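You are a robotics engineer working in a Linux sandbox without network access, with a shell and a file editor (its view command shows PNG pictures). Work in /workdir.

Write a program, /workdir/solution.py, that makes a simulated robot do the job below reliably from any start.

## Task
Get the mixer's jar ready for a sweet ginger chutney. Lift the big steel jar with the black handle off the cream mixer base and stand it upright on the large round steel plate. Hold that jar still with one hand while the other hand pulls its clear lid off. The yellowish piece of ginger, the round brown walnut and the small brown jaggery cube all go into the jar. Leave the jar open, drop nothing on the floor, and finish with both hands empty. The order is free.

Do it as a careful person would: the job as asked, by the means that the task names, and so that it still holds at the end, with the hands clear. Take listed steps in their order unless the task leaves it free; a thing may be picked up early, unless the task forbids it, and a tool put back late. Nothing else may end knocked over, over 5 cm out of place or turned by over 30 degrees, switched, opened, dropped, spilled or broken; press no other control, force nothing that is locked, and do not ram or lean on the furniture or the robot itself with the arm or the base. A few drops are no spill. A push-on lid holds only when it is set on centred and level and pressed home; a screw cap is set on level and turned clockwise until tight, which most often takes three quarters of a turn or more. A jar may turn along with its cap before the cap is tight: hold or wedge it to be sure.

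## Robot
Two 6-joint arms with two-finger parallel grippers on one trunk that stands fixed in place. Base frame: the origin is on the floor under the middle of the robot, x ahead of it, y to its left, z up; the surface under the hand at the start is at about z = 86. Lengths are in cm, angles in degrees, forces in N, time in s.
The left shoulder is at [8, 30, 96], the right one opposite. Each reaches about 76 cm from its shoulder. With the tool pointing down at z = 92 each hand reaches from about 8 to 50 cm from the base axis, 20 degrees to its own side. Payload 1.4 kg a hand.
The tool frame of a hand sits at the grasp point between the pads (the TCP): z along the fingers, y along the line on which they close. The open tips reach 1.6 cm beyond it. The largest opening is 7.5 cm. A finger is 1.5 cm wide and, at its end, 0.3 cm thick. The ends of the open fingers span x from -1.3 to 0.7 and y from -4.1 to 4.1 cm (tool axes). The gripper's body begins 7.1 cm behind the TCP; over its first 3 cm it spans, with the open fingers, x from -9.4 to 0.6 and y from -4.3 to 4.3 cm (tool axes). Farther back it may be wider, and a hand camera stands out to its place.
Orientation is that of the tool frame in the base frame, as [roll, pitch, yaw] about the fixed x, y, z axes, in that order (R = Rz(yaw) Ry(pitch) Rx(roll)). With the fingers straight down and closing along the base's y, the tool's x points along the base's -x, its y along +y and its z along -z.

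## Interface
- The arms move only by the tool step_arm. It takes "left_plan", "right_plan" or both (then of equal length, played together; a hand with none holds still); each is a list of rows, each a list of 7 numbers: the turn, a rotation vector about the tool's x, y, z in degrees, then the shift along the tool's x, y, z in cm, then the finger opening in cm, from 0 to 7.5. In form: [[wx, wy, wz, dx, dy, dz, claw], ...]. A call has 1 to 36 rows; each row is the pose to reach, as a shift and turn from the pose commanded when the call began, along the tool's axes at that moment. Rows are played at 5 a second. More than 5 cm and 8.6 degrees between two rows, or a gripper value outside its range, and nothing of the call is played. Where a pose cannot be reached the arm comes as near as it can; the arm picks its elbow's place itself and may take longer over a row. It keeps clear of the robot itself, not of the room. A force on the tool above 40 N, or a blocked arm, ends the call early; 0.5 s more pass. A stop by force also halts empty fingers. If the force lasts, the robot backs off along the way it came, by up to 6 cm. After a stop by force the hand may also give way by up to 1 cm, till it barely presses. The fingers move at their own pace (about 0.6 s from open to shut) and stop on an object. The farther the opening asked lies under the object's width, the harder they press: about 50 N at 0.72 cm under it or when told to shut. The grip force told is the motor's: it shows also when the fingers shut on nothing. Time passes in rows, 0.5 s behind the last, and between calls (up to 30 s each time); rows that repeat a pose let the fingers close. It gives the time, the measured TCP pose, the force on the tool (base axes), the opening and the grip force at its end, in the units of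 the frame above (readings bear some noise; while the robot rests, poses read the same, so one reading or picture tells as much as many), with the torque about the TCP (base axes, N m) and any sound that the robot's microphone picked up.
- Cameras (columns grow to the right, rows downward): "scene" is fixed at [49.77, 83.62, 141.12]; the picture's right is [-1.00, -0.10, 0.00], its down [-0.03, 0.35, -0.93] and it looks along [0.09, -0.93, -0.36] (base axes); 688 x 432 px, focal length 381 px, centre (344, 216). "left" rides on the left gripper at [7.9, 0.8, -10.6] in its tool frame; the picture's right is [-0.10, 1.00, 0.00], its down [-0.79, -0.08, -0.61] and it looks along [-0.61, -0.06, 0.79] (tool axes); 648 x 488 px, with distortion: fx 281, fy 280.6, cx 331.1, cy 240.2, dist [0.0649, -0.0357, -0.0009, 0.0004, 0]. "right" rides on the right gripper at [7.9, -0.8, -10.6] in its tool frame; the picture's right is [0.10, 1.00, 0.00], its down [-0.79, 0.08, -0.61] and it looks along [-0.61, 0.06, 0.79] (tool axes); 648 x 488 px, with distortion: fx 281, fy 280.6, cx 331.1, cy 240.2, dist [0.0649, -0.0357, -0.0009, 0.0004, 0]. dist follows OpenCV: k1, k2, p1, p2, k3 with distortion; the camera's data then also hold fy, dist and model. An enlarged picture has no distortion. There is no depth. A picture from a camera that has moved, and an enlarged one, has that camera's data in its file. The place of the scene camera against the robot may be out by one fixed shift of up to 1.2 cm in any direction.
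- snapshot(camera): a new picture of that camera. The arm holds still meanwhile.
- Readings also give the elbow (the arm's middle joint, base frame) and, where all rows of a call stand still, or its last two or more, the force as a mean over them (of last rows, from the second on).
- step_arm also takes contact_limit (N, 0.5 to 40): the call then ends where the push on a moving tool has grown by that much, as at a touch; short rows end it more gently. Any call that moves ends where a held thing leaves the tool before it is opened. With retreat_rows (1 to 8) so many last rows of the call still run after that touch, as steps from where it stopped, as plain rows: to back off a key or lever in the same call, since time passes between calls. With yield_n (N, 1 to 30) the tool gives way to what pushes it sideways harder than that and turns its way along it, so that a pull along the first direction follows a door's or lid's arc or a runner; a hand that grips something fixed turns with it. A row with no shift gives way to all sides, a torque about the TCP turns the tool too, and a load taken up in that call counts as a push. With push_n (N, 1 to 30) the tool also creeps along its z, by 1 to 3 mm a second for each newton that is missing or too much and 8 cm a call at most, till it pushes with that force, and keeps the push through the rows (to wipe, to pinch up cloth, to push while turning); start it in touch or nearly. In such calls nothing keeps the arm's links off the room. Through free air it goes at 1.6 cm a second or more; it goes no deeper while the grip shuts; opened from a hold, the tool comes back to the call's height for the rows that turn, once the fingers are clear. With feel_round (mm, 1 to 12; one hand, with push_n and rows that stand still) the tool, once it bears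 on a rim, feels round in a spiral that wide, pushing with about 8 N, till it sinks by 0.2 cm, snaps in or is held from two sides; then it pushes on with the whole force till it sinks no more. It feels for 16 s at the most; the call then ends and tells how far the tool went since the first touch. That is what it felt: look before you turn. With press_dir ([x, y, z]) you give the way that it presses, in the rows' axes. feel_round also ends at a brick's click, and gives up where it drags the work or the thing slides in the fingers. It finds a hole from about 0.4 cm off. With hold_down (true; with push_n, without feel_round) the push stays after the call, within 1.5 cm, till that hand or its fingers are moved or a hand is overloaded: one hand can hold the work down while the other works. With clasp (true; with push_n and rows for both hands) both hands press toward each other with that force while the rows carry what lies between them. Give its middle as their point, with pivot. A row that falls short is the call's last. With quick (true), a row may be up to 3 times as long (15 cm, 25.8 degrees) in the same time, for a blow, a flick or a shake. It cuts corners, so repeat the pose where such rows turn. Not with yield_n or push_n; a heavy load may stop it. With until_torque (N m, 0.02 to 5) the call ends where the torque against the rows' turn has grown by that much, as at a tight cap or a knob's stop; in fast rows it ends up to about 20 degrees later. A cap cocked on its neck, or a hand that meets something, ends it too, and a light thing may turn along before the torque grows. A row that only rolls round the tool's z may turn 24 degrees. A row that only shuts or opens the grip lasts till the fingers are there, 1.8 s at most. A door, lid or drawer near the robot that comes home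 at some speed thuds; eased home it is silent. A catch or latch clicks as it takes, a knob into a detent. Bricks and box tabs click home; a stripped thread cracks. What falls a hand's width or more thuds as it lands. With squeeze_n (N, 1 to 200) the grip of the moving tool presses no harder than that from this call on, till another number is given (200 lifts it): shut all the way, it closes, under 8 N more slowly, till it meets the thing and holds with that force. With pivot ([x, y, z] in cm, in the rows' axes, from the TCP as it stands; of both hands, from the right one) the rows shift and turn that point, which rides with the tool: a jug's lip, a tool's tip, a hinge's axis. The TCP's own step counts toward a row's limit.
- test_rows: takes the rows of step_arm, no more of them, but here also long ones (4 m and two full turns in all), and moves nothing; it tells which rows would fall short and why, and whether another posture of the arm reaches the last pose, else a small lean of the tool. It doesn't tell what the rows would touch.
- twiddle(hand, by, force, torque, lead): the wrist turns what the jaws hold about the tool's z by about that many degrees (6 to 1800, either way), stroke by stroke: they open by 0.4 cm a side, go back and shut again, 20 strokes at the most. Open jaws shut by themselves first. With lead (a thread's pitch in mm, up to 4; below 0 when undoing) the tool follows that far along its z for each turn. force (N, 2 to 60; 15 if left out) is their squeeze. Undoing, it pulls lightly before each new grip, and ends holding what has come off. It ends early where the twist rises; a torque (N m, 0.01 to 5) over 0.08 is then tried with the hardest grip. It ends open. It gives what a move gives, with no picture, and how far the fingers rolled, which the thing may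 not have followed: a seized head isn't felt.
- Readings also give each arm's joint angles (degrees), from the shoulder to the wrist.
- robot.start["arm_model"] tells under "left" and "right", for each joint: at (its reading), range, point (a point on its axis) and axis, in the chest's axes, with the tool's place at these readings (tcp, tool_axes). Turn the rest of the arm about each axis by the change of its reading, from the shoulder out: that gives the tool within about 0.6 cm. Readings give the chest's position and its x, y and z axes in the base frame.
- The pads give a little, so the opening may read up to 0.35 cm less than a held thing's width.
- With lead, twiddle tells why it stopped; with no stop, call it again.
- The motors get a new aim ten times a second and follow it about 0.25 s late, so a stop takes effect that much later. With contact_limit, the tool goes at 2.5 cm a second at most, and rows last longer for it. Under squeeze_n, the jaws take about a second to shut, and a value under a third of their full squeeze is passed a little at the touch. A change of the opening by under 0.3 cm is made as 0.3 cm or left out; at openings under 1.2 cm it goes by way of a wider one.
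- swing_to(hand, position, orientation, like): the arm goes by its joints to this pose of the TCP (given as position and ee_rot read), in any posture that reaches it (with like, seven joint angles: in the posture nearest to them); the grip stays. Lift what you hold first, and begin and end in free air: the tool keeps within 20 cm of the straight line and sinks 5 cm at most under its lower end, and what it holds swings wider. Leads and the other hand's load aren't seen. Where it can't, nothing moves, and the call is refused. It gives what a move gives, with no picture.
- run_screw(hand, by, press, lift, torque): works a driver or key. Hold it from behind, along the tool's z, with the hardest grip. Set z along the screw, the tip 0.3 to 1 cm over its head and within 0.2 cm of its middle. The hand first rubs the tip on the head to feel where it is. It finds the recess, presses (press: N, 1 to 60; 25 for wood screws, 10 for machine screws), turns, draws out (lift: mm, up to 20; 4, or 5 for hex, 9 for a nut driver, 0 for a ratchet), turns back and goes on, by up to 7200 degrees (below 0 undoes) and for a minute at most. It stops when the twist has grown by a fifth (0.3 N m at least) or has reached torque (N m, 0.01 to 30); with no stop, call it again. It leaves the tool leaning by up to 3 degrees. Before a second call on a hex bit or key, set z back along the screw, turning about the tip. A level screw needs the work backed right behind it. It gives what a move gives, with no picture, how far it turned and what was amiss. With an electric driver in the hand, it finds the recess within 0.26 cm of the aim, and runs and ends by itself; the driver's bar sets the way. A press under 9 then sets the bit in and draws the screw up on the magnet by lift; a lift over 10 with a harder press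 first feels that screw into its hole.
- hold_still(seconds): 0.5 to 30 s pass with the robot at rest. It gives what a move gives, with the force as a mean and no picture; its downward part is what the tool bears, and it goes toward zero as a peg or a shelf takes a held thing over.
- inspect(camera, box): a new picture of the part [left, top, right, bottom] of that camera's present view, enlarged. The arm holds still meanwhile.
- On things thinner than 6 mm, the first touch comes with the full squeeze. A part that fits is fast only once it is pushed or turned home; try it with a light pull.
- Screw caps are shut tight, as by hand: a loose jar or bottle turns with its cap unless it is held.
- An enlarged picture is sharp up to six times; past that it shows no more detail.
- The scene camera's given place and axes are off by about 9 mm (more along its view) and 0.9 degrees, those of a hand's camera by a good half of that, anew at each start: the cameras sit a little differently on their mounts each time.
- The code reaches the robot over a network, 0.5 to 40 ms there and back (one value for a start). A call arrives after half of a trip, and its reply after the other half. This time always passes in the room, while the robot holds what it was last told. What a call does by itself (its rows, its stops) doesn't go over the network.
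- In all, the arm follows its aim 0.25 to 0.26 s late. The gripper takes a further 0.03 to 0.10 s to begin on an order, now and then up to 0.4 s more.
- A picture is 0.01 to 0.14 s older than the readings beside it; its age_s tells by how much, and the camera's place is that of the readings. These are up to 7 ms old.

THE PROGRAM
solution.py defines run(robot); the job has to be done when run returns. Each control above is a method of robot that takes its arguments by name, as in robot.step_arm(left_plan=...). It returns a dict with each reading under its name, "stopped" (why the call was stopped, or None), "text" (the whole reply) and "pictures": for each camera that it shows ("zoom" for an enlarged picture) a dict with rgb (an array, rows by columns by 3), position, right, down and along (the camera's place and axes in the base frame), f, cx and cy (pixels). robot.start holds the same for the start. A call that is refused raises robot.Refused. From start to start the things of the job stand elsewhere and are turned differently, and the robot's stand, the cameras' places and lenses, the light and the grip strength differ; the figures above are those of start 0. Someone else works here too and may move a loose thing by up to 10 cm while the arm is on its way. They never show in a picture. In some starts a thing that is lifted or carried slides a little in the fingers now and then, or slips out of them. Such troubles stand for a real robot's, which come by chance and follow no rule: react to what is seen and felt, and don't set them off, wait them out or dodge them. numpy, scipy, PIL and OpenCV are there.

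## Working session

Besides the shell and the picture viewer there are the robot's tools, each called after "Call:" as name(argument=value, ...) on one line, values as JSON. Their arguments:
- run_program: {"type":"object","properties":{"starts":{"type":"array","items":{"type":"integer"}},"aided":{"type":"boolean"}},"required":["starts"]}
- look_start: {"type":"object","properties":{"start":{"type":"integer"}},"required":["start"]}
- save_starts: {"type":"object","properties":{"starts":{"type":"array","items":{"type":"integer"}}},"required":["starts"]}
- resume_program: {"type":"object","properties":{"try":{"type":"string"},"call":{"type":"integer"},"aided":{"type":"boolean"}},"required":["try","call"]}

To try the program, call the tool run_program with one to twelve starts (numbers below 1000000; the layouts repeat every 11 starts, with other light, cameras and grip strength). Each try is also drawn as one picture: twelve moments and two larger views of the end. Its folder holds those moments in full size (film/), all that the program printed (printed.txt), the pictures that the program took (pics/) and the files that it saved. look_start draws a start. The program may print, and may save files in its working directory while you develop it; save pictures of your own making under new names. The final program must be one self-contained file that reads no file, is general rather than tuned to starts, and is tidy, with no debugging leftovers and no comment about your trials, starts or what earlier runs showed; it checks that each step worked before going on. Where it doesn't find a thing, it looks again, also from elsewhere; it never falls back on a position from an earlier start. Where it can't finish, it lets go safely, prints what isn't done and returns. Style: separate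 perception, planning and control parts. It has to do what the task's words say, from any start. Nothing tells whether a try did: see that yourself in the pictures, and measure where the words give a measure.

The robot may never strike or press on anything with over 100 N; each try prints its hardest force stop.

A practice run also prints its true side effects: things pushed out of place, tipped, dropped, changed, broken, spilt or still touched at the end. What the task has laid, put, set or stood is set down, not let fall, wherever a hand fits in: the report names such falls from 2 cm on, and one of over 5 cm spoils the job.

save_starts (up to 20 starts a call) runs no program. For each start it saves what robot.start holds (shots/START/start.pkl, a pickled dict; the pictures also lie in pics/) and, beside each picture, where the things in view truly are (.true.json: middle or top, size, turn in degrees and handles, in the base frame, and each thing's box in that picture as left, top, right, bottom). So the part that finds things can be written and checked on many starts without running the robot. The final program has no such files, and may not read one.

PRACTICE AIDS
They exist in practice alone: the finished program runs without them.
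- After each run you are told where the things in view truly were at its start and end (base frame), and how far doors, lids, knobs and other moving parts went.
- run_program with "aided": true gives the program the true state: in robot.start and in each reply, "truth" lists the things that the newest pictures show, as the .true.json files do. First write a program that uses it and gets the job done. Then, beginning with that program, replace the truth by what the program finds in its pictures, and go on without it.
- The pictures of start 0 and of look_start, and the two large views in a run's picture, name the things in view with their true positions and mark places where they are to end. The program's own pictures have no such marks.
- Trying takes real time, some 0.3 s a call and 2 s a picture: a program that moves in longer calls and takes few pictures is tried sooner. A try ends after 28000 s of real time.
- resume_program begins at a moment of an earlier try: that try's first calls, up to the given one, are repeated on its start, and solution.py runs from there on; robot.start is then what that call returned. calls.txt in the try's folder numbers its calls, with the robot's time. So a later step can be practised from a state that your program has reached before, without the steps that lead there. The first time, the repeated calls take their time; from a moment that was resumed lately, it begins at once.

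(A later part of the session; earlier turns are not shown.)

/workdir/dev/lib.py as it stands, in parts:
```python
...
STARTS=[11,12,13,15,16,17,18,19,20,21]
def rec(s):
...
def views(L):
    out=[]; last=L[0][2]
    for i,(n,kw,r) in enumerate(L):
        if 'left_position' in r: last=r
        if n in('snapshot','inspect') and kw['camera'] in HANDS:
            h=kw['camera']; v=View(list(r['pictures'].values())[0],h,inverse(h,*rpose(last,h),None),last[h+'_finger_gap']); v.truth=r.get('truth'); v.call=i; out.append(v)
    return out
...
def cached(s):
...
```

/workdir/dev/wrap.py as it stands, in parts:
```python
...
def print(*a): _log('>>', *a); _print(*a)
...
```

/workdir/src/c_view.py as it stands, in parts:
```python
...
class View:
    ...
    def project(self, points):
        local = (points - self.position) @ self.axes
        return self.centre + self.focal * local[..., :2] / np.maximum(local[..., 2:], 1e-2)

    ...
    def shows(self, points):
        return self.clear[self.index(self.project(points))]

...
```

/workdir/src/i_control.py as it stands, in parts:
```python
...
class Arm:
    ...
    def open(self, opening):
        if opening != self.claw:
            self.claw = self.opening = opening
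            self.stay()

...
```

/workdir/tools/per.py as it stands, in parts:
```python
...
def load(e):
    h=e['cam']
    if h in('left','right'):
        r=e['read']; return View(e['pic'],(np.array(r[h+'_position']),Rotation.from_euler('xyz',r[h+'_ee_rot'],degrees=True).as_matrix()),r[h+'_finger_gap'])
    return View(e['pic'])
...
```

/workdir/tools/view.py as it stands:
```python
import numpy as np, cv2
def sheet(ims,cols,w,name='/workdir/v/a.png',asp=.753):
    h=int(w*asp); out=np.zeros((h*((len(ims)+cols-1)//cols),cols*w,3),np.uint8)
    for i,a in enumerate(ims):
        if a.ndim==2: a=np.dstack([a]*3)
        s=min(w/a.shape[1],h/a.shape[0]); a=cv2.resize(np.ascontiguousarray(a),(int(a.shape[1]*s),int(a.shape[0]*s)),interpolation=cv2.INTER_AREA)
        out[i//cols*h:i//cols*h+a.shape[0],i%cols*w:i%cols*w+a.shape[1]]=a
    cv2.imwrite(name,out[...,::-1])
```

```bash
cd /workdir && cat src/j_job.py; cat dev/wrap.py dev/build.sh
```

```text
# ======================================================================================
# The job: keeping track of the scene
# ======================================================================================

# Joint angles of the left arm for looking round, drawn in and high up; the first is its rest.
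LOOKOUTS = np.array([[0, -17, 81, 80, 0, 0], [40, -12, 76, 84, 0, 0], [45, 5, 65, 70, -35, 35],
                     [0, -23, 112, 33, 6, -36], [0, 5, 58, 82, 0, 40], [-40, -17, 81, 80, 0, 0],
                     [-53, 6, 60, 80, 26, -36], [-15, 5, 70, 78, -20, 10]], float)
WORKSPACE_MIDDLE, WORKSPACE_RADIUS = np.array([30.0, 0.0, COUNTER_Z]), 80
ROUGH_MATCH, GOOD_MATCH = 0.28, 0.3
# How a thing is best looked at: from how far, from how high an angle, and with what room around it.
JAR_FRAMING, PLATE_FRAMING, PIECE_FRAMING, COUNTER_FRAMING = (36, 28, 11), (40, 38, 9), (24, 52, 4), (38, 48, 10)


def lookouts(hand):
    return LOOKOUTS * [OUTWARD[hand], 1, 1, 1, OUTWARD[hand], OUTWARD[hand]]


class Scout:
    """Moves the arms through free space, and keeps the scene up to date with their cameras."""

    def __init__(self, robot):
        self.calibration, self.scene = Calibration(), None
        readings = dict(robot.start)
        self.arms = {hand: Arm(robot, hand, self.calibration, readings) for hand in HANDS}
        self.wide_views, self.jar_views = [], []

    def other(self, arm):
        return self.arms[OTHER[arm.hand]].joints

    def space(self, arm):
        return Space(self.scene, arm.hand, arm.gap, self.other(arm), load=arm.load)

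    def go(self, arm, joints):
        if abs(joints - arm.aim).max() > 0.05:
            arm.follow(self.space(arm).route(arm.aim, joints), STEADY if arm.load else BRISK)

    def rest(self, arm):
        self.go(arm, lookouts(arm.hand)[0])

    def picture(self, arm):
        view = arm.snapshot()
        self.calibration.add(view)
        self.calibration.solve((6, 2, 1))
        return view

    def look(self, arm, target, framing, aside=0):
        """A list with a view of the target, or an empty one if this arm can get none."""
        arm.open(WIDE_OPEN)
        lookout = plan_look(self.space(arm), target, framing, aside)
        if lookout is None:
            return []
        self.go(arm, lookout.joints)
        return [self.picture(arm)]

    def look_with(self, hands, target, framing, asides=(0,)):
        views = []
        for arm in map(self.arms.get, hands):
            for aside in asides:
                views += self.look(arm, target, framing, aside)
            self.rest(arm)
        return views

    def look_round(self):
        views = []
        for arm in self.arms.values():
            if self.scene:
                self.rest(arm)
            else:
                arm.follow(np.linspace(arm.aim, lookouts(arm.hand)[0], 20))
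        for arm in self.arms.values():
            arm.open(WIDE_OPEN)
            for joints in np.roll(lookouts(arm.hand), -1, axis=0):
                arm.follow(np.linspace(arm.aim, joints, 20))
                views.append(arm.snapshot())
                self.calibration.add(views[-1])
            rays = fingertip_rays(views[-len(LOOKOUTS):])
            if rays is not None:
                self.calibration.fingertips[arm.hand] = (views[-1].mount, rays)
        self.calibration.solve()
        return views

    def survey(self):
        """Find the counter and the things on it, and calibrate the arms on the jar and the plate."""
        views = self.look_round()
        jar = find_jar(views, [Jar(WORKSPACE_MIDDLE)], WORKSPACE_RADIUS, ROUGH_MATCH)
        plate = find_plate(views, WORKSPACE_MIDDLE, WORKSPACE_RADIUS, ROUGH_MATCH)
        if jar is None or plate is None:
            raise Setback("the jar or the plate isn't to be seen")
        for _ in range(2):
            self.calibration.landmarks = [landmark(views, jar.outline, jar.foot, MIXER_SEAT_Z, 9),
                                          landmark(views, plate_outline, plate, COUNTER_Z, PLATE_HEIGHT)]
            self.calibration.solve((8, 4, 2, 1, 1))
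            jar, plate = find_jar(views, [jar], 3, 0), find_plate(views, plate, 3, 0)
        self.scene = Scene(find_counter(views, [jar.foot, plate]), at_height(jar.foot, COUNTER_Z), plate, jar)
        self.wide_views = views
        self.map_counter(views, INGREDIENT_LOOKS)

    def map_counter(self, views, names):
        """Note which of the named ingredients these views show, and what else stands about."""
        scene = self.scene
        blobs = [piece for view in views for piece in find_pieces(view, scene.counter)]
        scene.pieces = name_pieces(merge_pieces(blobs), names)
        all_views = self.wide_views + [view for view in views if view not in self.wide_views]
        scene.clutter, scene.doubtful = map(scene.unexplained, find_clutter(all_views, scene.counter))

    def sweep(self, names):
        """Look over the whole counter within reach."""
        spots, views = self.scene.counter.strip(13, 13, 22), []
        for arm in self.arms.values():
            for spot in spots[level_length(spots - ARM_BASE[arm.hand]) < arm_distance(spots) + 8]:
                views += self.look(arm, spot, COUNTER_FRAMING)
            self.rest(arm)
        self.map_counter(views, names)

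    def find_jar(self, lid_in_doubt=False):
        """Look at the jar from both sides, or all round if it isn't about where it was."""
        scene = self.scene
        guesses = [replace(scene.jar, lidded=lidded) for lidded in (True, False)
                   if lid_in_doubt or lidded == scene.jar.lidded]
        views = self.look_with(HANDS, scene.jar.foot + 9 * UP, JAR_FRAMING, (-20, 20))
        jar = find_jar(views, guesses, 12, GOOD_MATCH) if views else None
        if jar is None:
            views = self.look_round()
            guesses = [replace(guess, seated=seated) for guess in guesses for seated in (True, False)]
            jar = find_jar(views, guesses, 45, GOOD_MATCH)
        if jar is None:
            raise Setback("the jar isn't to be seen standing upright")
        self.jar_views, scene.jar = views, replace(jar, yaw=handle_yaw(views, jar))
        if jar.seated:
            scene.mixer = at_height(jar.foot, COUNTER_Z)

    def sight_jar(self, arm):
        """Put the jar's place right by what this hand sees from where it is."""
        view = self.picture(arm)
        jar = find_jar([view], [self.scene.jar], 1.5, ROUGH_MATCH)
        if jar is None:
            raise Setback("the jar isn't where it was")
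        self.scene.jar = replace(jar, yaw=handle_yaw(self.jar_views + [view], jar))

    def check_jar(self, hand):
        """Look with a free hand whether the jar is still in its place; note its new one if not."""
        jar = self.scene.jar
        for asides in ((0,), (-25, 25)):
            views = self.look_with([hand], jar.foot + 9 * UP, JAR_FRAMING, asides)
            found = find_jar(views, [jar], 12, ROUGH_MATCH) if views else None
            if found and level_length(found.foot - jar.foot) < 1.2:
                return True
        self.scene.jar = required(found, "see the jar")
        return False

    def check_plate(self, hands):
        """Look with free hands where the plate is, and tell whether it is about where it was."""
        plate = self.scene.plate
        for asides in ((0,), (-25, 25)):
            views = self.look_with(hands, plate, PLATE_FRAMING, asides)
            found = find_plate(views, plate, 12, ROUGH_MATCH) if views else None
            if found is not None and level_length(found - plate) < 1.5:
                break
        self.scene.plate = required(found, "see the plate")
        return level_length(found - plate) < 1.5

    def sight_piece(self, name, views):
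        """Put an ingredient's place right by these views; False if they don't show it."""
        scene = self.scene
        blobs = [piece for view in views for piece in find_pieces(view, scene.counter)
                 if level_length(piece.centre - scene.pieces[name].centre) < 14]
        found = name_pieces(merge_pieces(blobs) if len(views) > 1 else blobs, list(scene.pieces))
        scene.pieces.update(found)
        return name in found

    def find_piece(self, name, names):
        """Look at an ingredient from close by; search the counter first if its place isn't known."""
        for search in (None, self.sweep, lambda names: self.map_counter(self.look_round(), names)):
            if search:
                search(names)
            if name in self.scene.pieces:
                centre = self.scene.pieces[name].centre
                arm = self.arms[min(HANDS, key=lambda hand: level_length(centre - ARM_BASE[hand]))]
                if self.sight_piece(name, self.look(arm, centre, PIECE_FRAMING)):
                    return
                self.rest(arm)
        raise Setback(f"the {name} isn't to be seen")


# ======================================================================================
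# The job: its steps
# ======================================================================================

JAR_WEIGHT, LID_WEIGHT = 4.2, 0.5
HANDLE_WIDTHS, KNOB_WIDTHS, PIECE_WIDTHS = (1.0, 2.3), (2.4, 4.0), (0.6, 6.2)
LIGHT_SQUEEZE = 15
HARDEST_PULL = 34
TRIES = 2


class Job:
    def __init__(self, robot):
        self.scout = Scout(robot)
        self.arms = self.scout.arms
        self.to_add = list(INGREDIENT_LOOKS)
        self.checked = False

    @property
    def scene(self):
        return self.scout.scene

    def approach(self, arm, planner, sight, opening):
        """Go to the planned standoff, look and plan anew until both agree; then close in."""
        move = planner()
        for _ in range(3):
            arm.open(WIDE_OPEN)
            self.scout.go(arm, move.approach[0])
            sight(arm)
            move = planner()
            if np.linalg.norm(forward(arm.hand, move.approach[0])[0] - arm.pose[0]) < 5:
                break
        self.scout.go(arm, move.approach[0])
        arm.open(opening)
        arm.settle()
        arm.close_in(move)

    def take_handle(self, arm, least_angle):
        def planner():
            return required(plan_handle_grip(self.scene, arm.hand, least_angle, self.scout.other(arm)),
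                            "grip the handle")

        self.approach(arm, planner, self.scout.sight_jar, HANDLE_OPENING)
        arm.grip("handle", HANDLE_WIDTHS)
        arm.relax()

    def turn_jar_for(self, planner):
        """Turn the standing jar by its knob until the planner finds a way."""
        for _ in range(8):
            if planner(self.scene):
                return
            self.twist_jar(required(wanted_swing(self.scene, planner), "get at the handle"))
            self.scout.find_jar()
        raise Setback("the handle can't be turned within reach")

    def twist_jar(self, swing):
        def stroke(arms):
            return required(cheapest(plan_twist(self.scene, arm.hand, swing, self.scout.other(arm))
                                     for arm in arms), "turn the jar")

        arm = self.arms[stroke(self.arms.values()).grip.hand]
        self.approach(arm, lambda: stroke([arm]).grip, self.scout.sight_jar, KNOB_OPENING)
        arm.grip("knob", KNOB_WIDTHS)
        twist = stroke([arm])
        arm.follow(twist.path, STEADY)
        self.scene.jar.yaw += twist.amount
        arm.let_go()
        self.scout.rest(arm)

    def move_jar(self):
        scout, scene = self.scout, self.scene
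        scout.find_jar()
        self.turn_jar_for(lambda scene: cheapest(plan_carrying_grips(scene)))
        scout.check_plate(HANDS)
        arm = self.arms[required(plan_transfer(scene, plan_carrying_grips(scene)), "carry the jar").hand]
        self.take_handle(arm, CARRYING_ANGLE)
        load = jar_load(scene.jar, arm.pose)
        arm.lift_point = load.foot + 7 * UP @ arm.pose[1]
        for _ in range(3):
            transfer = required(plan_transfer(scene, [Move(arm.hand, arm.aim[None], 0)]), "carry the jar")
            arm.load = load
            arm.stay(lift=JAR_WEIGHT + LID_WEIGHT * scene.jar.lidded)
            arm.follow(transfer.rise, GENTLE)
            arm.settle(0.6)
            arm.check_grip("handle", HANDLE_WIDTHS)
            scene.jar = replace(transfer.goal, foot=transfer.goal.foot + HOVER * UP)
            arm.follow(transfer.carry, STEADY)
            if scout.check_plate([OTHER[arm.hand]]):
                break
        arm.check_grip("handle", HANDLE_WIDTHS)
        arm.settle(0.4)
        arm.slide(-HOVER * UP)
        scene.jar = transfer.goal
        arm.let_go()
        scout.rest(arm)

    def pull_apart(self, holder, puller):
        """Pull harder step by step, while the holding hand bears down, until the lid comes free."""
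        knob = puller.pose[0]
        holder.lift_point, puller.lift_point = (knob - holder.pose[0]) @ holder.pose[1], np.zeros(3)
        apart = knob[2] - holder.pose[0][2]
        for force in np.arange(3, HARDEST_PULL, 1.5):
            holder.stay(lift=min(0, JAR_WEIGHT - force))
            puller.stay(lift=force)
            puller.check_grip("knob", KNOB_WIDTHS)
            if puller.pose[0][2] - holder.pose[0][2] > apart + 2.5:
                return
        raise Setback("the lid doesn't come off")

    def open_jar(self):
        scout, scene = self.scout, self.scene
        scout.sweep(self.to_add)
        scout.find_jar(lid_in_doubt=True)
        if not (scene.jar.lidded and scene.jar_on_plate()):
            return
        self.turn_jar_for(plan_opening)
        opening = plan_opening(scene)
        holder, puller = self.arms[opening.hold.hand], self.arms[opening.pull.hand]
        self.take_handle(holder, HOLDING_ANGLE)
        self.approach(puller, lambda: required(plan_knob_grip(scene, puller.hand, holder.joints), "grip the knob"),
                      scout.sight_jar, KNOB_OPENING)
        puller.grip("knob", KNOB_WIDTHS)
        puller.relax()
        foot = scene.jar.foot + JAR_HEIGHT * UP
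        lid = Load("lid", foot, disc_balls(foot, LID_RADIUS, 0), puller.pose)
        self.pull_apart(holder, puller)
        puller.load, scene.jar.lidded = lid, False
        puller.relax()
        puller.stay(lift=LID_WEIGHT)
        holder.stay(lift=0.0)
        self.put_down(puller)
        scout.rest(puller)
        holder.let_go()
        scout.rest(holder)
        scout.find_jar(lid_in_doubt=True)

    def put_down(self, arm):
        """Set what the hand holds on a free spot of the counter."""
        load = arm.load
        move = required(plan_rest(self.scene, arm.hand, load, self.scout.other(arm)), f"put the {load.name} down")
        self.scout.go(arm, move.approach[0])
        arm.settle(0.4)
        arm.close_in(move)
        tcp, tool = move.pose
        foot = at_height(tcp + tool @ load.foot, COUNTER_Z)
        if load.name == "lid":
            self.scene.lid = foot
            arm.stay(lift=-2.0, squeeze_n=4)
        elif load.name == "jar":
            self.scene.jar = replace(self.scene.jar, foot=foot, yaw=bearing(tcp - foot), seated=False)
        arm.let_go()

    def sight_piece(self, arm, name):
        if not self.scout.sight_piece(name, [self.scout.picture(arm)]):
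            raise Setback(f"the {name} isn't where it was")

    def rake(self, name):
        """Draw an ingredient that lies too far away for a grip towards the robot."""
        stroke = required(cheapest(plan_rake(self.scene, arm.hand, name, self.scout.other(arm))
                                   for arm in self.arms.values()), f"reach the {name}")
        arm = self.arms[stroke.grip.hand]
        arm.open(0.0)
        self.scout.go(arm, stroke.grip.approach[0])
        arm.settle()
        arm.close_in(stroke.grip)
        arm.follow(stroke.path, GENTLE)
        self.scene.pieces[name].centre += 0.7 * at_height(arm.pose[0] - stroke.grip.pose[0], 0)
        arm.let_go()

    def add(self, name):
        scout, scene = self.scout, self.scene

        def pick(arms):
            return cheapest(plan_pick(scene, arm.hand, name, scout.other(arm)) for arm in arms)

        scout.find_piece(name, self.to_add)
        for _ in range(4):
            if pick(self.arms.values()):
                break
            self.rake(name)
            scout.find_piece(name, self.to_add)
        arm = self.arms[required(pick(self.arms.values()), f"grip the {name}").hand]
        scout.rest(self.arms[OTHER[arm.hand]])
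        self.approach(arm, lambda: required(pick([arm]), f"grip the {name}"),
                      lambda arm: self.sight_piece(arm, name), WIDE_OPEN)
        arm.grip(name, PIECE_WIDTHS, LIGHT_SQUEEZE)
        piece = scene.pieces[name]
        arm.load = Load(name, at_height(piece.centre, COUNTER_Z), piece_balls(name, piece), arm.pose)
        arm.slide(arm.pose[1] @ arm.way_out)
        for _ in range(3):
            arm.check_grip(name, PIECE_WIDTHS)
            arm.opening = arm.gap + 1.2
            release = required(plan_release(scene, arm.hand, arm.load, arm.opening, scout.other(arm)),
                               "reach into the jar")
            scout.go(arm, release.approach[0])
            if scout.check_jar(OTHER[arm.hand]):
                break
        arm.settle()
        arm.close_in(release)
        arm.check_grip(name, PIECE_WIDTHS)
        arm.let_go()
        self.to_add.remove(name)
        del scene.pieces[name]

    def check(self):
        """See that the jar stands open on the plate and that no ingredient lies about."""
        self.scout.sweep(INGREDIENT_LOOKS)
        self.scout.find_jar(lid_in_doubt=True)
        self.scout.check_plate(HANDS)
        self.to_add = list(self.scene.pieces)
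        self.checked = True

    def open_steps(self):
        """What is still to do, in order, by the words for it."""
        scene = self.scene
        if scene is None:
            return {"find the jar and the plate": self.scout.survey}
        steps = {}
        if not scene.jar_on_plate():
            steps["stand the jar on the plate"] = self.move_jar
        if scene.jar.lidded:
            steps["pull the lid off"] = self.open_jar
        reach = {name: arm_distance(piece.centre) for name, piece in scene.pieces.items()}
        for name in sorted(self.to_add, key=lambda name: reach.get(name, np.inf)):
            steps[f"put the {name} into the jar"] = functools.partial(self.add, name)
        if steps:
            self.checked = False
        return steps or ({} if self.checked else {"check the result": self.check})

    def clear_hands(self):
        """Put down what is held, let go and draw both arms back."""
        for arm in sorted(self.arms.values(), key=lambda arm: -arm.lift):
            for _ in range(2):
                try:
                    if arm.load and arm.gap > 0.5:
                        self.put_down(arm)
                    arm.let_go()
                    if self.scene:
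                        self.scout.rest(arm)
                    break
                except Setback as setback:
                    print(f"Trouble in clearing the {arm.hand} hand: {setback}.")

    def run(self):
        tries = collections.Counter()
        while steps := self.open_steps():
            ready = list(steps) if self.scene and self.scene.jar_on_plate() and not self.scene.jar.lidded else list(steps)[:1]
            words = min(ready, key=lambda words: tries[words] // 2)
            if tries[words] >= TRIES:
                break
            tries[words] += 1
            try:
                steps[words]()
            except Setback as setback:
                print(f"Setback in trying to {words}: {setback}.")
                self.clear_hands()
        self.clear_hands()
        print(f"Not done: {'; '.join(steps)}." if steps else "Done: the jar stands open on the plate, with all in it.")


def run(robot):
    Job(robot).run()


# ---- development recorder (not part of the final program)
import pickle as _pickle, time as _time
np.set_printoptions(precision=1, suppress=True, linewidth=200)
_T = {}; _lines = []; _REC = [None]
def _log(*a): _lines.append(f'{len(_REC[0].log)-1:3d} ' + ' '.join(map(str, a)))
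class _Rec:
    def __init__(s, robot):
        s._r = robot; s.Refused = robot.Refused; s.start = robot.start; s.log = [('start', {}, s._pack(robot.start))]
    def _pack(s, r):
        for t in r.get('truth') or []: _T[t['name']] = t
        r = dict(r); r['pictures'] = {k: {**p, 'rgb': None} for k, p in (r.get('pictures') or {}).items()}; return r
    def __getattr__(s, name):
        def call(**kw):
            r = getattr(s._r, name)(**kw); s.log.append((name, kw, s._pack(r)))
            extra = [l for l in r['text'].split('\n') if name == 'step_arm' and not l.startswith(('left_', 'right_', 'chest', 'time_s', 'left joints', 'right joints'))]
            if extra: _log('  !!', extra)
            return r
        return call
def _desc(p, R): return f'{p} hd {bearing(R[:, 2]):.0f} p {pitch_of(R):.0f}'
def _after(owner, name, show):
    f = owner[name] if isinstance(owner, dict) else getattr(owner, name)
    def g(*a, **k):
        r = f(*a, **k); t = show(r, *a, **k); t and _log(t); return r
    owner.__setitem__(name, g) if isinstance(owner, dict) else setattr(owner, name, g)
def _before(owner, name, show):
    f = getattr(owner, name)
    def g(*a, **k):
        _log(show(*a, **k)); return f(*a, **k)
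    setattr(owner, name, g)
def _tj():
    t = _T.get('big mixer jar')
    return t and f"true {np.array(t['centre']) - 2.55 * toward(t['yaw']) - 7.5 * UP} {t['yaw']} tilt {t['tilt']}"
def _tp(n): t = _T.get(n); return t and f"true {t['centre']} {t['yaw']}"
def _jar(r, s, *a, **k): j = s.scene.jar; return f'  jar {j.foot} {j.yaw:.0f} lid {int(j.lidded)} {_tj()}'
_after(globals(), 'locate', lambda r, v, m, *a, **k: f"    loc {'plate' if m is plate_outline else 'lidded' if m.__self__.lidded else 'open'} n{len(v)} {r[0]} m {r[1]:.2f}")
_after(Scout, 'find_jar', _jar); _after(Scout, 'sight_jar', _jar)
_after(Scout, 'check_plate', lambda r, s, *a: f"  plate {s.scene.plate} {r} {_tp('steel plate')}")
_after(Scout, 'map_counter', lambda r, s, v, n: f"  map n{len(v)} " + ' '.join(f'{k[0]}{p.centre[:2]} f{p.misfit(k):.0f} t{p.trust:.1f}' for k, p in s.scene.pieces.items()) + f' clutter {len(s.scene.clutter)} {len(s.scene.doubtful)}')
_after(Scout, 'sight_piece', lambda r, s, n, v: f"  piece {r} {(p := s.scene.pieces[n]).centre} {p.yaw:.0f} f{p.misfit(n):.0f} {_tp(n)}")
_after(Arm, 'close_in', lambda r, a, m: f'  in {a.hand[0]} {_desc(*m.pose)} err {a.pose[0] - m.pose[0]} trim {a._trim} c {m.cost:.1f}')
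_before(Arm, 'check_grip', lambda a, w, *_: f'    gap {w} {a.gap} z {a.pose[0][2]:.1f} lift {a.lift}')
_before(Arm, 'let_go', lambda a: f'  let_go {a.hand[0]} {a.pose[0]} err {a.pose[0] - forward(a.hand, a.aim)[0]}')
for _n in ('move_jar', 'twist_jar', 'open_jar', 'put_down', 'rake', 'add', 'check', 'clear_hands'):
    _before(Job, _n, lambda j, *a, _n=_n: f'{_n.upper()} {[x for x in a if isinstance(x, (str, float))]} cpu {_time.process_time():.0f}')
_print = print
def print(*a): _log('>>', *a); _print(*a)
_run = run
def run(robot):
    rec = _REC[0] = _Rec(robot)
    try: _run(rec)
    finally:
        open('trace.txt', 'w').write('\n'.join(_lines) + '\n')
        _pickle.dump(rec.log, open('rec.pkl', 'wb'))
#!/bin/sh
cd /workdir; python - "$@" <<'P'
import glob,sys
s='\n\n\n'.join(open(f).read().strip('\n') for f in sorted(glob.glob('src/*.py')))+'\n'
if 'final' not in sys.argv: s+=open('dev/wrap.py').read()
open('solution.py','w').write(s); compile(s,'solution.py','exec')
P
```

```bash
cd /workdir && cat dev/lib.py dev/t19.py dev/ed.py; ls runs shots
```

```text
import sys,glob,pickle,time,os
sys.path.append('/workdir/tools'); os.path.exists('/workdir/v/a.png') and os.remove('/workdir/v/a.png')
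from view import sheet
for _f in sorted(glob.glob('/workdir/src/*.py')): exec(compile(open(_f).read(),_f,'exec'))
np.set_printoptions(precision=1,suppress=True,linewidth=200)
STARTS=[11,12,13,15,16,17,18,19,20,21]
def rec(s):
    if isinstance(s,int):
        L=pickle.load(open(f'/workdir/data/r{s}.pkl','rb'))
        for n,kw,r in L:
            for p in r['pictures'].values(): p['rgb']=cv2.imdecode(p['rgb'],1)
        return L
    L=pickle.load(open(f'/workdir/runs/{s}/rec.pkl','rb')); F=sorted((f for f in glob.glob(f'/workdir/runs/{s}/pics/*.png') if '/000_' not in f),key=lambda f:int(f.split('/')[-1].split('_')[0]))
    for f,p in zip(F,[p for n,kw,r in L[1:] for p in r['pictures'].values()]): p['rgb']=cv2.imread(f)[...,::-1].copy()
    return L
def rpose(r,h): return np.array(r[h+'_position'])+READING_OFFSET,Rotation.from_euler('xyz',r[h+'_ee_rot'],degrees=True).as_matrix()
def truths(L):
    T={}
    for n,kw,r in L:
        for t in r.get('truth') or []: T.setdefault(t['name']+(str(t['size'][0]) if t['name']=='lime' else ''),t)
    return T
def jar_truth(T):
    j=T['big mixer jar']; return np.array(j['centre'])-2.55*toward(j['yaw'])-7.5*UP,j['yaw']
def views(L):
    out=[]; last=L[0][2]
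    for i,(n,kw,r) in enumerate(L):
        if 'left_position' in r: last=r
        if n in('snapshot','inspect') and kw['camera'] in HANDS:
            h=kw['camera']; v=View(list(r['pictures'].values())[0],h,inverse(h,*rpose(last,h),None),last[h+'_finger_gap']); v.truth=r.get('truth'); v.call=i; out.append(v)
    return out
def anchors(v,T):
    out=[]; im=cv2.GaussianBlur(v.rgb.astype(np.float32),(0,0),.7); R,G,B=im[...,0],im[...,1],im[...,2]
    for names,w in ((['walnut','jaggery cube'],np.minimum(R-1.3*B,4*(R-G))),([n for n in T if n in('lime3.5','lime4.0')],np.minimum(G-1.3*B,4*(G-.85*R)))):
        n,lab,st,ce=cv2.connectedComponentsWithStats((w>18).astype(np.uint8))
        for nm in names:
            X=np.array(T[nm]['centre']); p=v.project(X); d=np.linalg.norm(X-v.position); a=(281*T[nm]['size'][0]/d)**2*.85/max(.01,(X-v.position)@v.axes[:,2]/d)**3
            ok=[i for i in range(1,n) if .6*a<st[i,4]<1.7*a and np.linalg.norm(ce[i]-p)<281*2.5/d and v.clear[lab==i].all() and .7<st[i,2]/st[i,3]<1.45]
            if len(ok)==1: out.append((nm,X,v.local_rays(ce[ok[0]])))
    return out
def calibrated(s,n=16,L=None):
    import t3
    L=L or rec(s); T=truths(L); V=views(L); C=Calibration(); C.views=V[:n]; C.play=np.zeros((len(C.views),6)); C.matches=[m for m in t3.D[s][1] if m[1][0]<n]
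    for h in HANDS:
        W=[v for v in V if v.hand==h][:8]; r=fingertip_rays(W)
        if r is not None: C.fingertips[h]=(W[0].mount,r)
    C.solve()
    for v,p in zip(V,C.play): v.mask_gripper(*C.place(v,p))
    W=V[:16]; c,yaw=jar_truth(T)
    p,m=locate(W,Jar(None).outline,c,5); p2,m2=locate(W,plate_outline,at_height(T['steel plate']['centre'],86),5)
    for _ in range(2):
        C.landmarks=[(MIXER_SEAT_Z+9,sightings(W,Jar(None).outline,p,9)),(87.6,sightings(W,plate_outline,p2,1.6))]; C.solve((8,4,2,1,1))
        p,m=locate(W,Jar(None).outline,at_height(p,101),3); p2,m2=locate(W,plate_outline,at_height(p2,86),3)
    for v in V[n:]: v.mask_gripper(*C.place(v))
    return T,V,C,(p,m),(p2,m2)

def cached(s):
    f=f'/workdir/data/c{s}.pkl'
    if not os.path.exists(f):
        T,V,C,(p,m),(p2,m2)=calibrated(s,22); c,yaw=jar_truth(T); pl=at_height(T['steel plate']['centre'],86)
        a=bearing((p+p2)/2-[6,0,0])-bearing((c+pl)/2-[6,0,0]); g=lambda X:at_height((p+p2)/2+turn(2,a)@(X-(c+pl)/2),X[2])
        T={k:{**t,'centre':g(np.array(t['centre'])),'yaw':t.get('yaw',0)+a} for k,t in T.items()}
        for v in V: v._edges={}
        pickle.dump((T,V,p,p2),open(f,'wb'))
    return pickle.load(open(f,'rb'))

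def scouted(run):
    """All views of a recorded run, calibrated as the program would."""
    f=f'/workdir/data/v_{run}.pkl'
    if not os.path.exists(f):
        L=rec(run); V=views(L); C=Calibration(); T={}; W=V[:16]
        for i,(n,kw,r) in enumerate(L):
            for t in r.get('truth') or []: T[t['name']]=t
            for v in V:
                if v.call==i: v.truth=dict(T)
        for v in W: C.add(v)
        for h in HANDS:
            X=[v for v in W if v.hand==h]; r=fingertip_rays(X)
            if r is not None: C.fingertips[h]=(X[0].mount,r)
        C.solve(); j=find_jar(W,[Jar(WORKSPACE_MIDDLE)],80,0); p=find_plate(W,WORKSPACE_MIDDLE,80,0)
        for _ in range(2):
            C.landmarks=[landmark(W,j.outline,j.foot,101,9),landmark(W,plate_outline,p,86,1.6)]; C.solve((8,4,2,1,1)); j,p=find_jar(W,[j],3,0),find_plate(W,p,3,0)
        for v in V[16:70]: C.add(v)
        C.solve((6,3,2,1,1)); pickle.dump(V[:70],open(f,'wb'))
    return pickle.load(open(f,'rb'))
def overlay(v,foot,models,rad=16,size=420):
    im=v.rgb; c=v.project(foot+9*UP); k=v.focal[0]*rad/((foot+9*UP-v.position)@v.axes[:,2]); s=size/2/k
    M=np.array([[-s,0,size/2+s*c[0]],[0,-s,size/2+s*c[1]]]); out=cv2.warpAffine(im,M,(size,size),flags=cv2.INTER_CUBIC)
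    out=(255*(out/255.)**.7).astype(np.uint8)
    for m in models:
        P,Tn=m(v.position-foot)
        for p,t in zip(P,Tn):
            st,n=edge_support(v,(p[None],t[None]),foot,foot[None],1.2); u=M@np.r_[v.project(foot+p),1]
            cv2.circle(out,(int(u[0]),int(u[1])),1,(0,0,255) if not n[0] else (0,255,0) if st[0]>.35 else (255,0,0),-1)
    return out
def vload(run): return {v.call:v for v in pickle.load(open(f'/workdir/data/v_{run}.pkl','rb'))}
from lib import *
import re
Z={'ginger':87.15,'walnut':87.5,'jaggery cube':87.1}
def groups(run):
    out=[]; name=None; n=1
    for l in open(f'../runs/{run}/trace.txt'):
        c=int(l.split()[0]); w=l.split()[1]
        if w=='ADD': name=l.split("'")[1]
        if w=='loc': n=int(l.split()[3][1:])
        if 'true [' in l: t=np.array([float(x) for x in re.split('[ ,]+',l.split('true [')[1].split(']')[0].strip())])
        if w=='jar': out.append((c,'jar',n,t))
        if w=='plate': out.append((c,'plate',n,at_height(t,86)))
        if w=='map' and c>34: out.append((c,'map',int(l.split()[2][1:]),None))
        if w=='piece': out.append((c,name,1,t))
    return out
for run in sys.argv[1:]:
    print('==',run); L=rec(run); V=views(L); T=truths(L); C=Calibration(); W=V[:16]
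    for v in W: C.add(v)
    for h in HANDS:
        X=[v for v in W if v.hand==h]; r=fingertip_rays(X)
        if r is not None: C.fingertips[h]=(X[0].mount,r)
    C.solve(); c,yaw=jar_truth(T); pl=at_height(T['steel plate']['centre'],86); j=find_jar(W,[Jar(c)],5,0); p=find_plate(W,pl,5,0)
    def err(x,t,h):
        b=ARM_BASE[h]; return f'dr {level_length(x-b)-level_length(t-b):+.1f} da {wrap(bearing(x-b)-bearing(t-b))-C.arms[HANDS.index(h),0]:+.1f} dz {x[2]-t[2]:+.1f}'
    for _ in range(2):
        J,P=C.landmarks=[Landmark(110,True),Landmark(87.6,True)]; note_sightings(J,W,j.outline,j.foot,9); note_sightings(P,W,plate_outline,p,1.6); C.solve((8,4,2,1,1)); j,p=find_jar(W,[j],3,0),find_plate(W,p,3,0)
    print([''.join(v.hand[0] for v,_ in l.sightings) for l in C.landmarks],err(j.foot,c,'right'),'|',err(p,pl,'left')); done=16; last=c; PL={}
    for call,kind,n,t in groups(run)[:16]:
        new=[v for v in V[done:] if v.call<=call]; done+=len(new); W=new[-n:]
        for v in new: C.add(v)
        C.solve((6,2,1))
        if kind=='map': continue
        g=W[-1].hand
        if kind=='jar':
            j=find_jar(W,[Jar(t,None,True,t[2]>95)],5,0)
            if level_length(t-last)>1: J=Landmark(9+(101 if j.seated else 86.4),True); C.landmarks.append(J); last=t
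            k=len(J.sightings); note_sightings(J,W,j.outline,j.foot,9); M,h=J,9
        elif kind=='plate': k=len(P.sightings); note_sightings(P,W,plate_outline,find_plate(W,t,5,0),1.6); M,h=P,1.6
        else:
            if not PL: Cn=find_counter(V[:16],[c,pl])
            B=sorted(find_pieces(W[0],Cn),key=lambda b:level_length(b.centre-t))
            if not B or level_length(B[0].centre-t)>5: print(call,kind,'none',Cn.colour(W[0])); continue
            M=PL.setdefault((kind,*np.round(t)),Landmark(Z[kind],False)); M in C.landmarks or C.landmarks.append(M); k=len(M.sightings); M.add(W[0],B[0].centre); C.solve((6,2,1)); v,x=M.sightings[-1]; r=v.axes@x
            print(call,kind[0],err(v.position+r*(Z[kind]-v.position[2])/r[2],t,g),'fit',err(M.fit()[0],t,g),np.round(B[0].looks,2).tolist(),round(B[0].misfit(kind))); continue
        C.solve((6,2,1)); print(call,kind,' | '.join(v.hand[0]+' '+err(v.position+v.axes@x-h*UP,t,v.hand) for v,x in M.sightings[k:]))
    print(np.round(C.arms,1)); pickle.dump(V[:done],open(f'../data/v_{run}.pkl','wb'))
import os
os.chdir('/workdir/src')
import glob
def _f(k): return glob.glob(f'/workdir/src/{k}_*.py')[0] if len(k)==1 else k
def sub(k,a,b):
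    f=_f(k); s=open(f).read(); assert s.count(a)>=1,(f,a); open(f,'w').write(s.replace(a,b))
def cut(k,a,b,new):
    f=_f(k); s=open(f).read(); i=s.index(a); j=s.index(b,i) if b else len(s); open(f,'w').write(s[:i]+new+s[j:])
runs:
002_start21
003_start17
004_start0
004_start10
004_start7
005_start0
006_start0
007_start0
008_start0
009_start0
010_start11
011_start11
012_start11
013_start0
013_start21
014_start1
014_start10
014_start2
014_start22
014_start4
014_start5
014_start6
014_start7
014_start8
014_start9
015_start11
015_start12
015_start13
015_start15
015_start16
015_start17
015_start18
015_start19
015_start20
015_start21
016_start12
017_start11
017_start12
017_start13
017_start15
017_start17
017_start21

shots:
0
1
10
11
12
13
15
16
17
18
19
2
4
5
6
7
8
9
```

```bash
cd /workdir/dev && ls -la ../data | head -60; cat ../tools/view.py; cat t20.py; python - <<'E'
import json,glob
for s in (0,1,2,4,6,10):
    f=sorted(glob.glob(f'/workdir/shots/{s}/pics/*scene*.true.json'))[0]
    T=json.load(open(f)); T=T if isinstance(T,list) else T.get('things',T)
    print(s,[(t['name'],t['size']) for t in T if s==0 or t['name'] in('ginger','walnut','jaggery cube')])
E
```

```text
total 1086964
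drwxr-xr-x  2 agent agent      4096 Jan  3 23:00 .
drwxr-xr-x 12 agent agent      4096 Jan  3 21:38 ..
-rw-r--r--  1 agent agent   1561279 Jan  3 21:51 C.pkl
-rw-r--r--  1 agent agent    356596 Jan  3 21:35 ba.pkl
-rw-r--r--  1 agent agent      9064 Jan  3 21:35 ba_res.pkl
-rw-r--r--  1 agent agent  34836255 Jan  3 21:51 c11.pkl
-rw-r--r--  1 agent agent  34833371 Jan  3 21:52 c12.pkl
-rw-r--r--  1 agent agent  34832367 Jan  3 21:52 c13.pkl
-rw-r--r--  1 agent agent  34834332 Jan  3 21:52 c15.pkl
-rw-r--r--  1 agent agent  34832782 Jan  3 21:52 c16.pkl
-rw-r--r--  1 agent agent  34837980 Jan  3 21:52 c17.pkl
-rw-r--r--  1 agent agent  34833451 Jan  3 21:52 c18.pkl
-rw-r--r--  1 agent agent  34833790 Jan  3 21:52 c19.pkl
-rw-r--r--  1 agent agent  34834300 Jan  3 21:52 c20.pkl
-rw-r--r--  1 agent agent  34830348 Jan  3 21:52 c21.pkl
-rw-r--r--  1 agent agent   1522365 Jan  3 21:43 cal.pkl
-rw-r--r--  1 agent agent  11001670 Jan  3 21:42 r11.pkl
-rw-r--r--  1 agent agent  11287737 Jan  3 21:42 r12.pkl
-rw-r--r--  1 agent agent  11280323 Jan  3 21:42 r13.pkl
-rw-r--r--  1 agent agent  11202651 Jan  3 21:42 r15.pkl
-rw-r--r--  1 agent agent  11326280 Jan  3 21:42 r16.pkl
-rw-r--r--  1 agent agent  10174820 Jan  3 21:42 r17.pkl
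-rw-r--r--  1 agent agent  10980020 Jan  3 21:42 r18.pkl
-rw-r--r--  1 agent agent  10284514 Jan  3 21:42 r19.pkl
-rw-r--r--  1 agent agent  10842600 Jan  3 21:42 r20.pkl
-rw-r--r--  1 agent agent  11291359 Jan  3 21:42 r21.pkl
-rw-r--r--  1 agent agent  14213361 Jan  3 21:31 s1.pkl
-rw-r--r--  1 agent agent  17791809 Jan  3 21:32 s10.pkl
-rw-r--r--  1 agent agent  14213112 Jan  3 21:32 s2.pkl
-rw-r--r--  1 agent agent  14215657 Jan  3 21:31 s22.pkl
-rw-r--r--  1 agent agent  14214249 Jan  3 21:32 s4.pkl
-rw-r--r--  1 agent agent  14214171 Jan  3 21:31 s5.pkl
-rw-r--r--  1 agent agent  14215983 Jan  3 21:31 s6.pkl
-rw-r--r--  1 agent agent  14212994 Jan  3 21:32 s7.pkl
-rw-r--r--  1 agent agent  14213786 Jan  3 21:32 s8.pkl
-rw-r--r--  1 agent agent  14213625 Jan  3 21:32 s9.pkl
-rw-r--r--  1 agent agent    277185 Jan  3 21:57 sc11.pkl
-rw-r--r--  1 agent agent    261839 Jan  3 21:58 sc12.pkl
-rw-r--r--  1 agent agent    291762 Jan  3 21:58 sc13.pkl
-rw-r--r--  1 agent agent    267316 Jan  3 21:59 sc15.pkl
-rw-r--r--  1 agent agent    250386 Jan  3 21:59 sc16.pkl
-rw-r--r--  1 agent agent    371231 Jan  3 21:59 sc17.pkl
-rw-r--r--  1 agent agent    280962 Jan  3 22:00 sc18.pkl
-rw-r--r--  1 agent agent    245210 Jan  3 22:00 sc19.pkl
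-rw-r--r--  1 agent agent    273259 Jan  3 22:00 sc20.pkl
-rw-r--r--  1 agent agent    220773 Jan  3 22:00 sc21.pkl
-rw-r--r--  1 agent agent 110726596 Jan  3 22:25 v_016_start12.pkl
-rw-r--r--  1 agent agent  83835865 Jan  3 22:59 v_017_start11.pkl
-rw-r--r--  1 agent agent  94908492 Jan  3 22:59 v_017_start13.pkl
-rw-r--r--  1 agent agent  80672259 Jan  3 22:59 v_017_start15.pkl
-rw-r--r--  1 agent agent 132871762 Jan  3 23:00 v_017_start17.pkl
import numpy as np, cv2
def sheet(ims,cols,w,name='/workdir/v/a.png',asp=.753):
    h=int(w*asp); out=np.zeros((h*((len(ims)+cols-1)//cols),cols*w,3),np.uint8)
    for i,a in enumerate(ims):
        if a.ndim==2: a=np.dstack([a]*3)
        s=min(w/a.shape[1],h/a.shape[0]); a=cv2.resize(np.ascontiguousarray(a),(int(a.shape[1]*s),int(a.shape[0]*s)),interpolation=cv2.INTER_AREA)
        out[i//cols*h:i//cols*h+a.shape[0],i%cols*w:i%cols*w+a.shape[1]]=a
    cv2.imwrite(name,out[...,::-1])
from lib import *
A,B,D,F=vload('017_start15'),vload('017_start17'),vload('017_start11'),vload('017_start13'); ims=[]
j=Jar(np.array([68.,-33,101]))
p=apparent_place(A[52],j.outline,find_jar([A[52]],[j],5,0).foot); ims.append(overlay(A[52],p,[j.outline]))
for v,c in ((A[62],[74,-5,86]),(F[60] if 60 in F else F[59],[57,13.4,86])) if 0 else ((A[min(A,key=lambda k:abs(k-61))],[74,-5,86]),(F[min(F,key=lambda k:abs(k-59))],[57,13.4,86])):
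    p=apparent_place(v,plate_outline,find_plate([v],np.array(c,float),5,0)); ims.append(overlay(v,p-8*UP,[lambda e:(lambda o:(o[0]+8*UP,o[1]))(plate_outline(e-8*UP))]))
ims+=[v.rgb[::-1,::-1] for v in (B[197],B[215],B[187],A[150],A[161],A[163],A[169],D[121],D[182])]
sheet(ims,4,420,asp=.85)Traceback (most recent call last):
  File "<stdin>", line 5, in <module>
KeyError: 'size'
```

```bash
cd /workdir/dev && cat > t21.py <<'E'
from lib import *
ims=[]
def crop(v,c,rad=5,size=160):
    u=v.project(c); k=v.focal[0]*rad/((c-v.position)@v.axes[:,2]); s=size/2/k
    M=np.array([[-s,0,size/2+s*u[0]],[0,-s,size/2+s*u[1]]]); return cv2.warpAffine(v.rgb,M,(size,size),flags=cv2.INTER_CUBIC)
for s in STARTS:
    T,V,p,p2=cached(s); c=T['ginger']['centre']
    W=sorted([v for v in V if v.shows(c)],key=lambda v:np.linalg.norm(v.position-c))
    ims+=[crop(v,c) for v in W[:2]]+[crop(W[0] if W[0].shows(T[n]['centre']) else W[1],T[n]['centre']) for n in ('walnut','jaggery cube')]
    if s==11: print([(k,t.get('size')) for k,t in T.items()])
    print(s,T['ginger']['size'],T['walnut']['size'],T['jaggery cube']['size'])
for r in ('017_start11','017_start13','017_start15','017_start17'):
    L=rec(r); V=views(L); W=[]
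    for v in V:
        for t in v.truth or []:
            if t['name']=='ginger' and t['centre'][2]<88 and t['centre'][2]>86: W.append((np.linalg.norm(v.position-t['centre']),v,np.array(t['centre'])))
    W.sort(key=lambda x:x[0]); ims+=[crop(v,c,6) for d,v,c in W[:2]]
sheet(ims,8,160,asp=1)
E
python t21.py
```

```text
[('big mixer jar', [18.3, 13.2, 15.0]), ('steel plate', [25.0, 23.8, 1.6]), ('ginger', [6.8, 3.2, 2.3]), ('walnut', [3.2, 3.6, 3.0]), ('jaggery cube', [2.6, 2.2, 2.2]), ('mixer grinder', [19.6, 20.0, 16.4]), ('spice top drawer', None), ('mixer grinder cord', None), ('mixer speed knob', None), ('plate top drawer', None), ('big mixer jar lid', [13.8, 13.8, 4.0]), ('lime3.5', [3.5, 3.5, 3.6]), ('steel tumbler', [6.8, 6.5, 8.5]), ('lime4.0', [4.0, 4.0, 4.1]), ('spice third drawer', None), ('lime half', [4.6, 4.6, 2.4]), ('garlic clove', [2.8, 1.6, 1.5]), ('puri press lid', None), ('puri press', [22.2, 17.0, 3.6]), ('lime press plunger', None), ('mixer grinder plug', [3.6, 4.0, 4.3])]
11 [6.8, 3.2, 2.3] [3.2, 3.6, 3.0] [2.6, 2.2, 2.2]
12 [6.8, 3.2, 2.3] [3.2, 3.6, 3.0] [2.6, 2.2, 2.2]
13 [6.8, 3.2, 2.3] [3.2, 3.6, 3.0] [2.6, 2.2, 2.2]
15 [6.8, 3.2, 2.3] [3.2, 3.6, 3.0] [2.6, 2.2, 2.2]
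16 [6.8, 3.2, 2.3] [3.2, 3.6, 3.0] [2.6, 2.2, 2.2]
17 [6.8, 3.2, 2.3] [3.2, 3.6, 3.0] [2.6, 2.2, 2.2]
18 [6.8, 3.2, 2.3] [3.2, 3.6, 3.0] [2.6, 2.2, 2.2]
19 [6.8, 3.2, 2.3] [3.2, 3.6, 3.0] [2.6, 2.2, 2.2]
20 [6.8, 3.2, 2.3] [3.2, 3.6, 3.0] [2.6, 2.2, 2.2]
21 [6.8, 3.2, 2.3] [3.2, 3.6, 3.0] [2.6, 2.2, 2.2]
```

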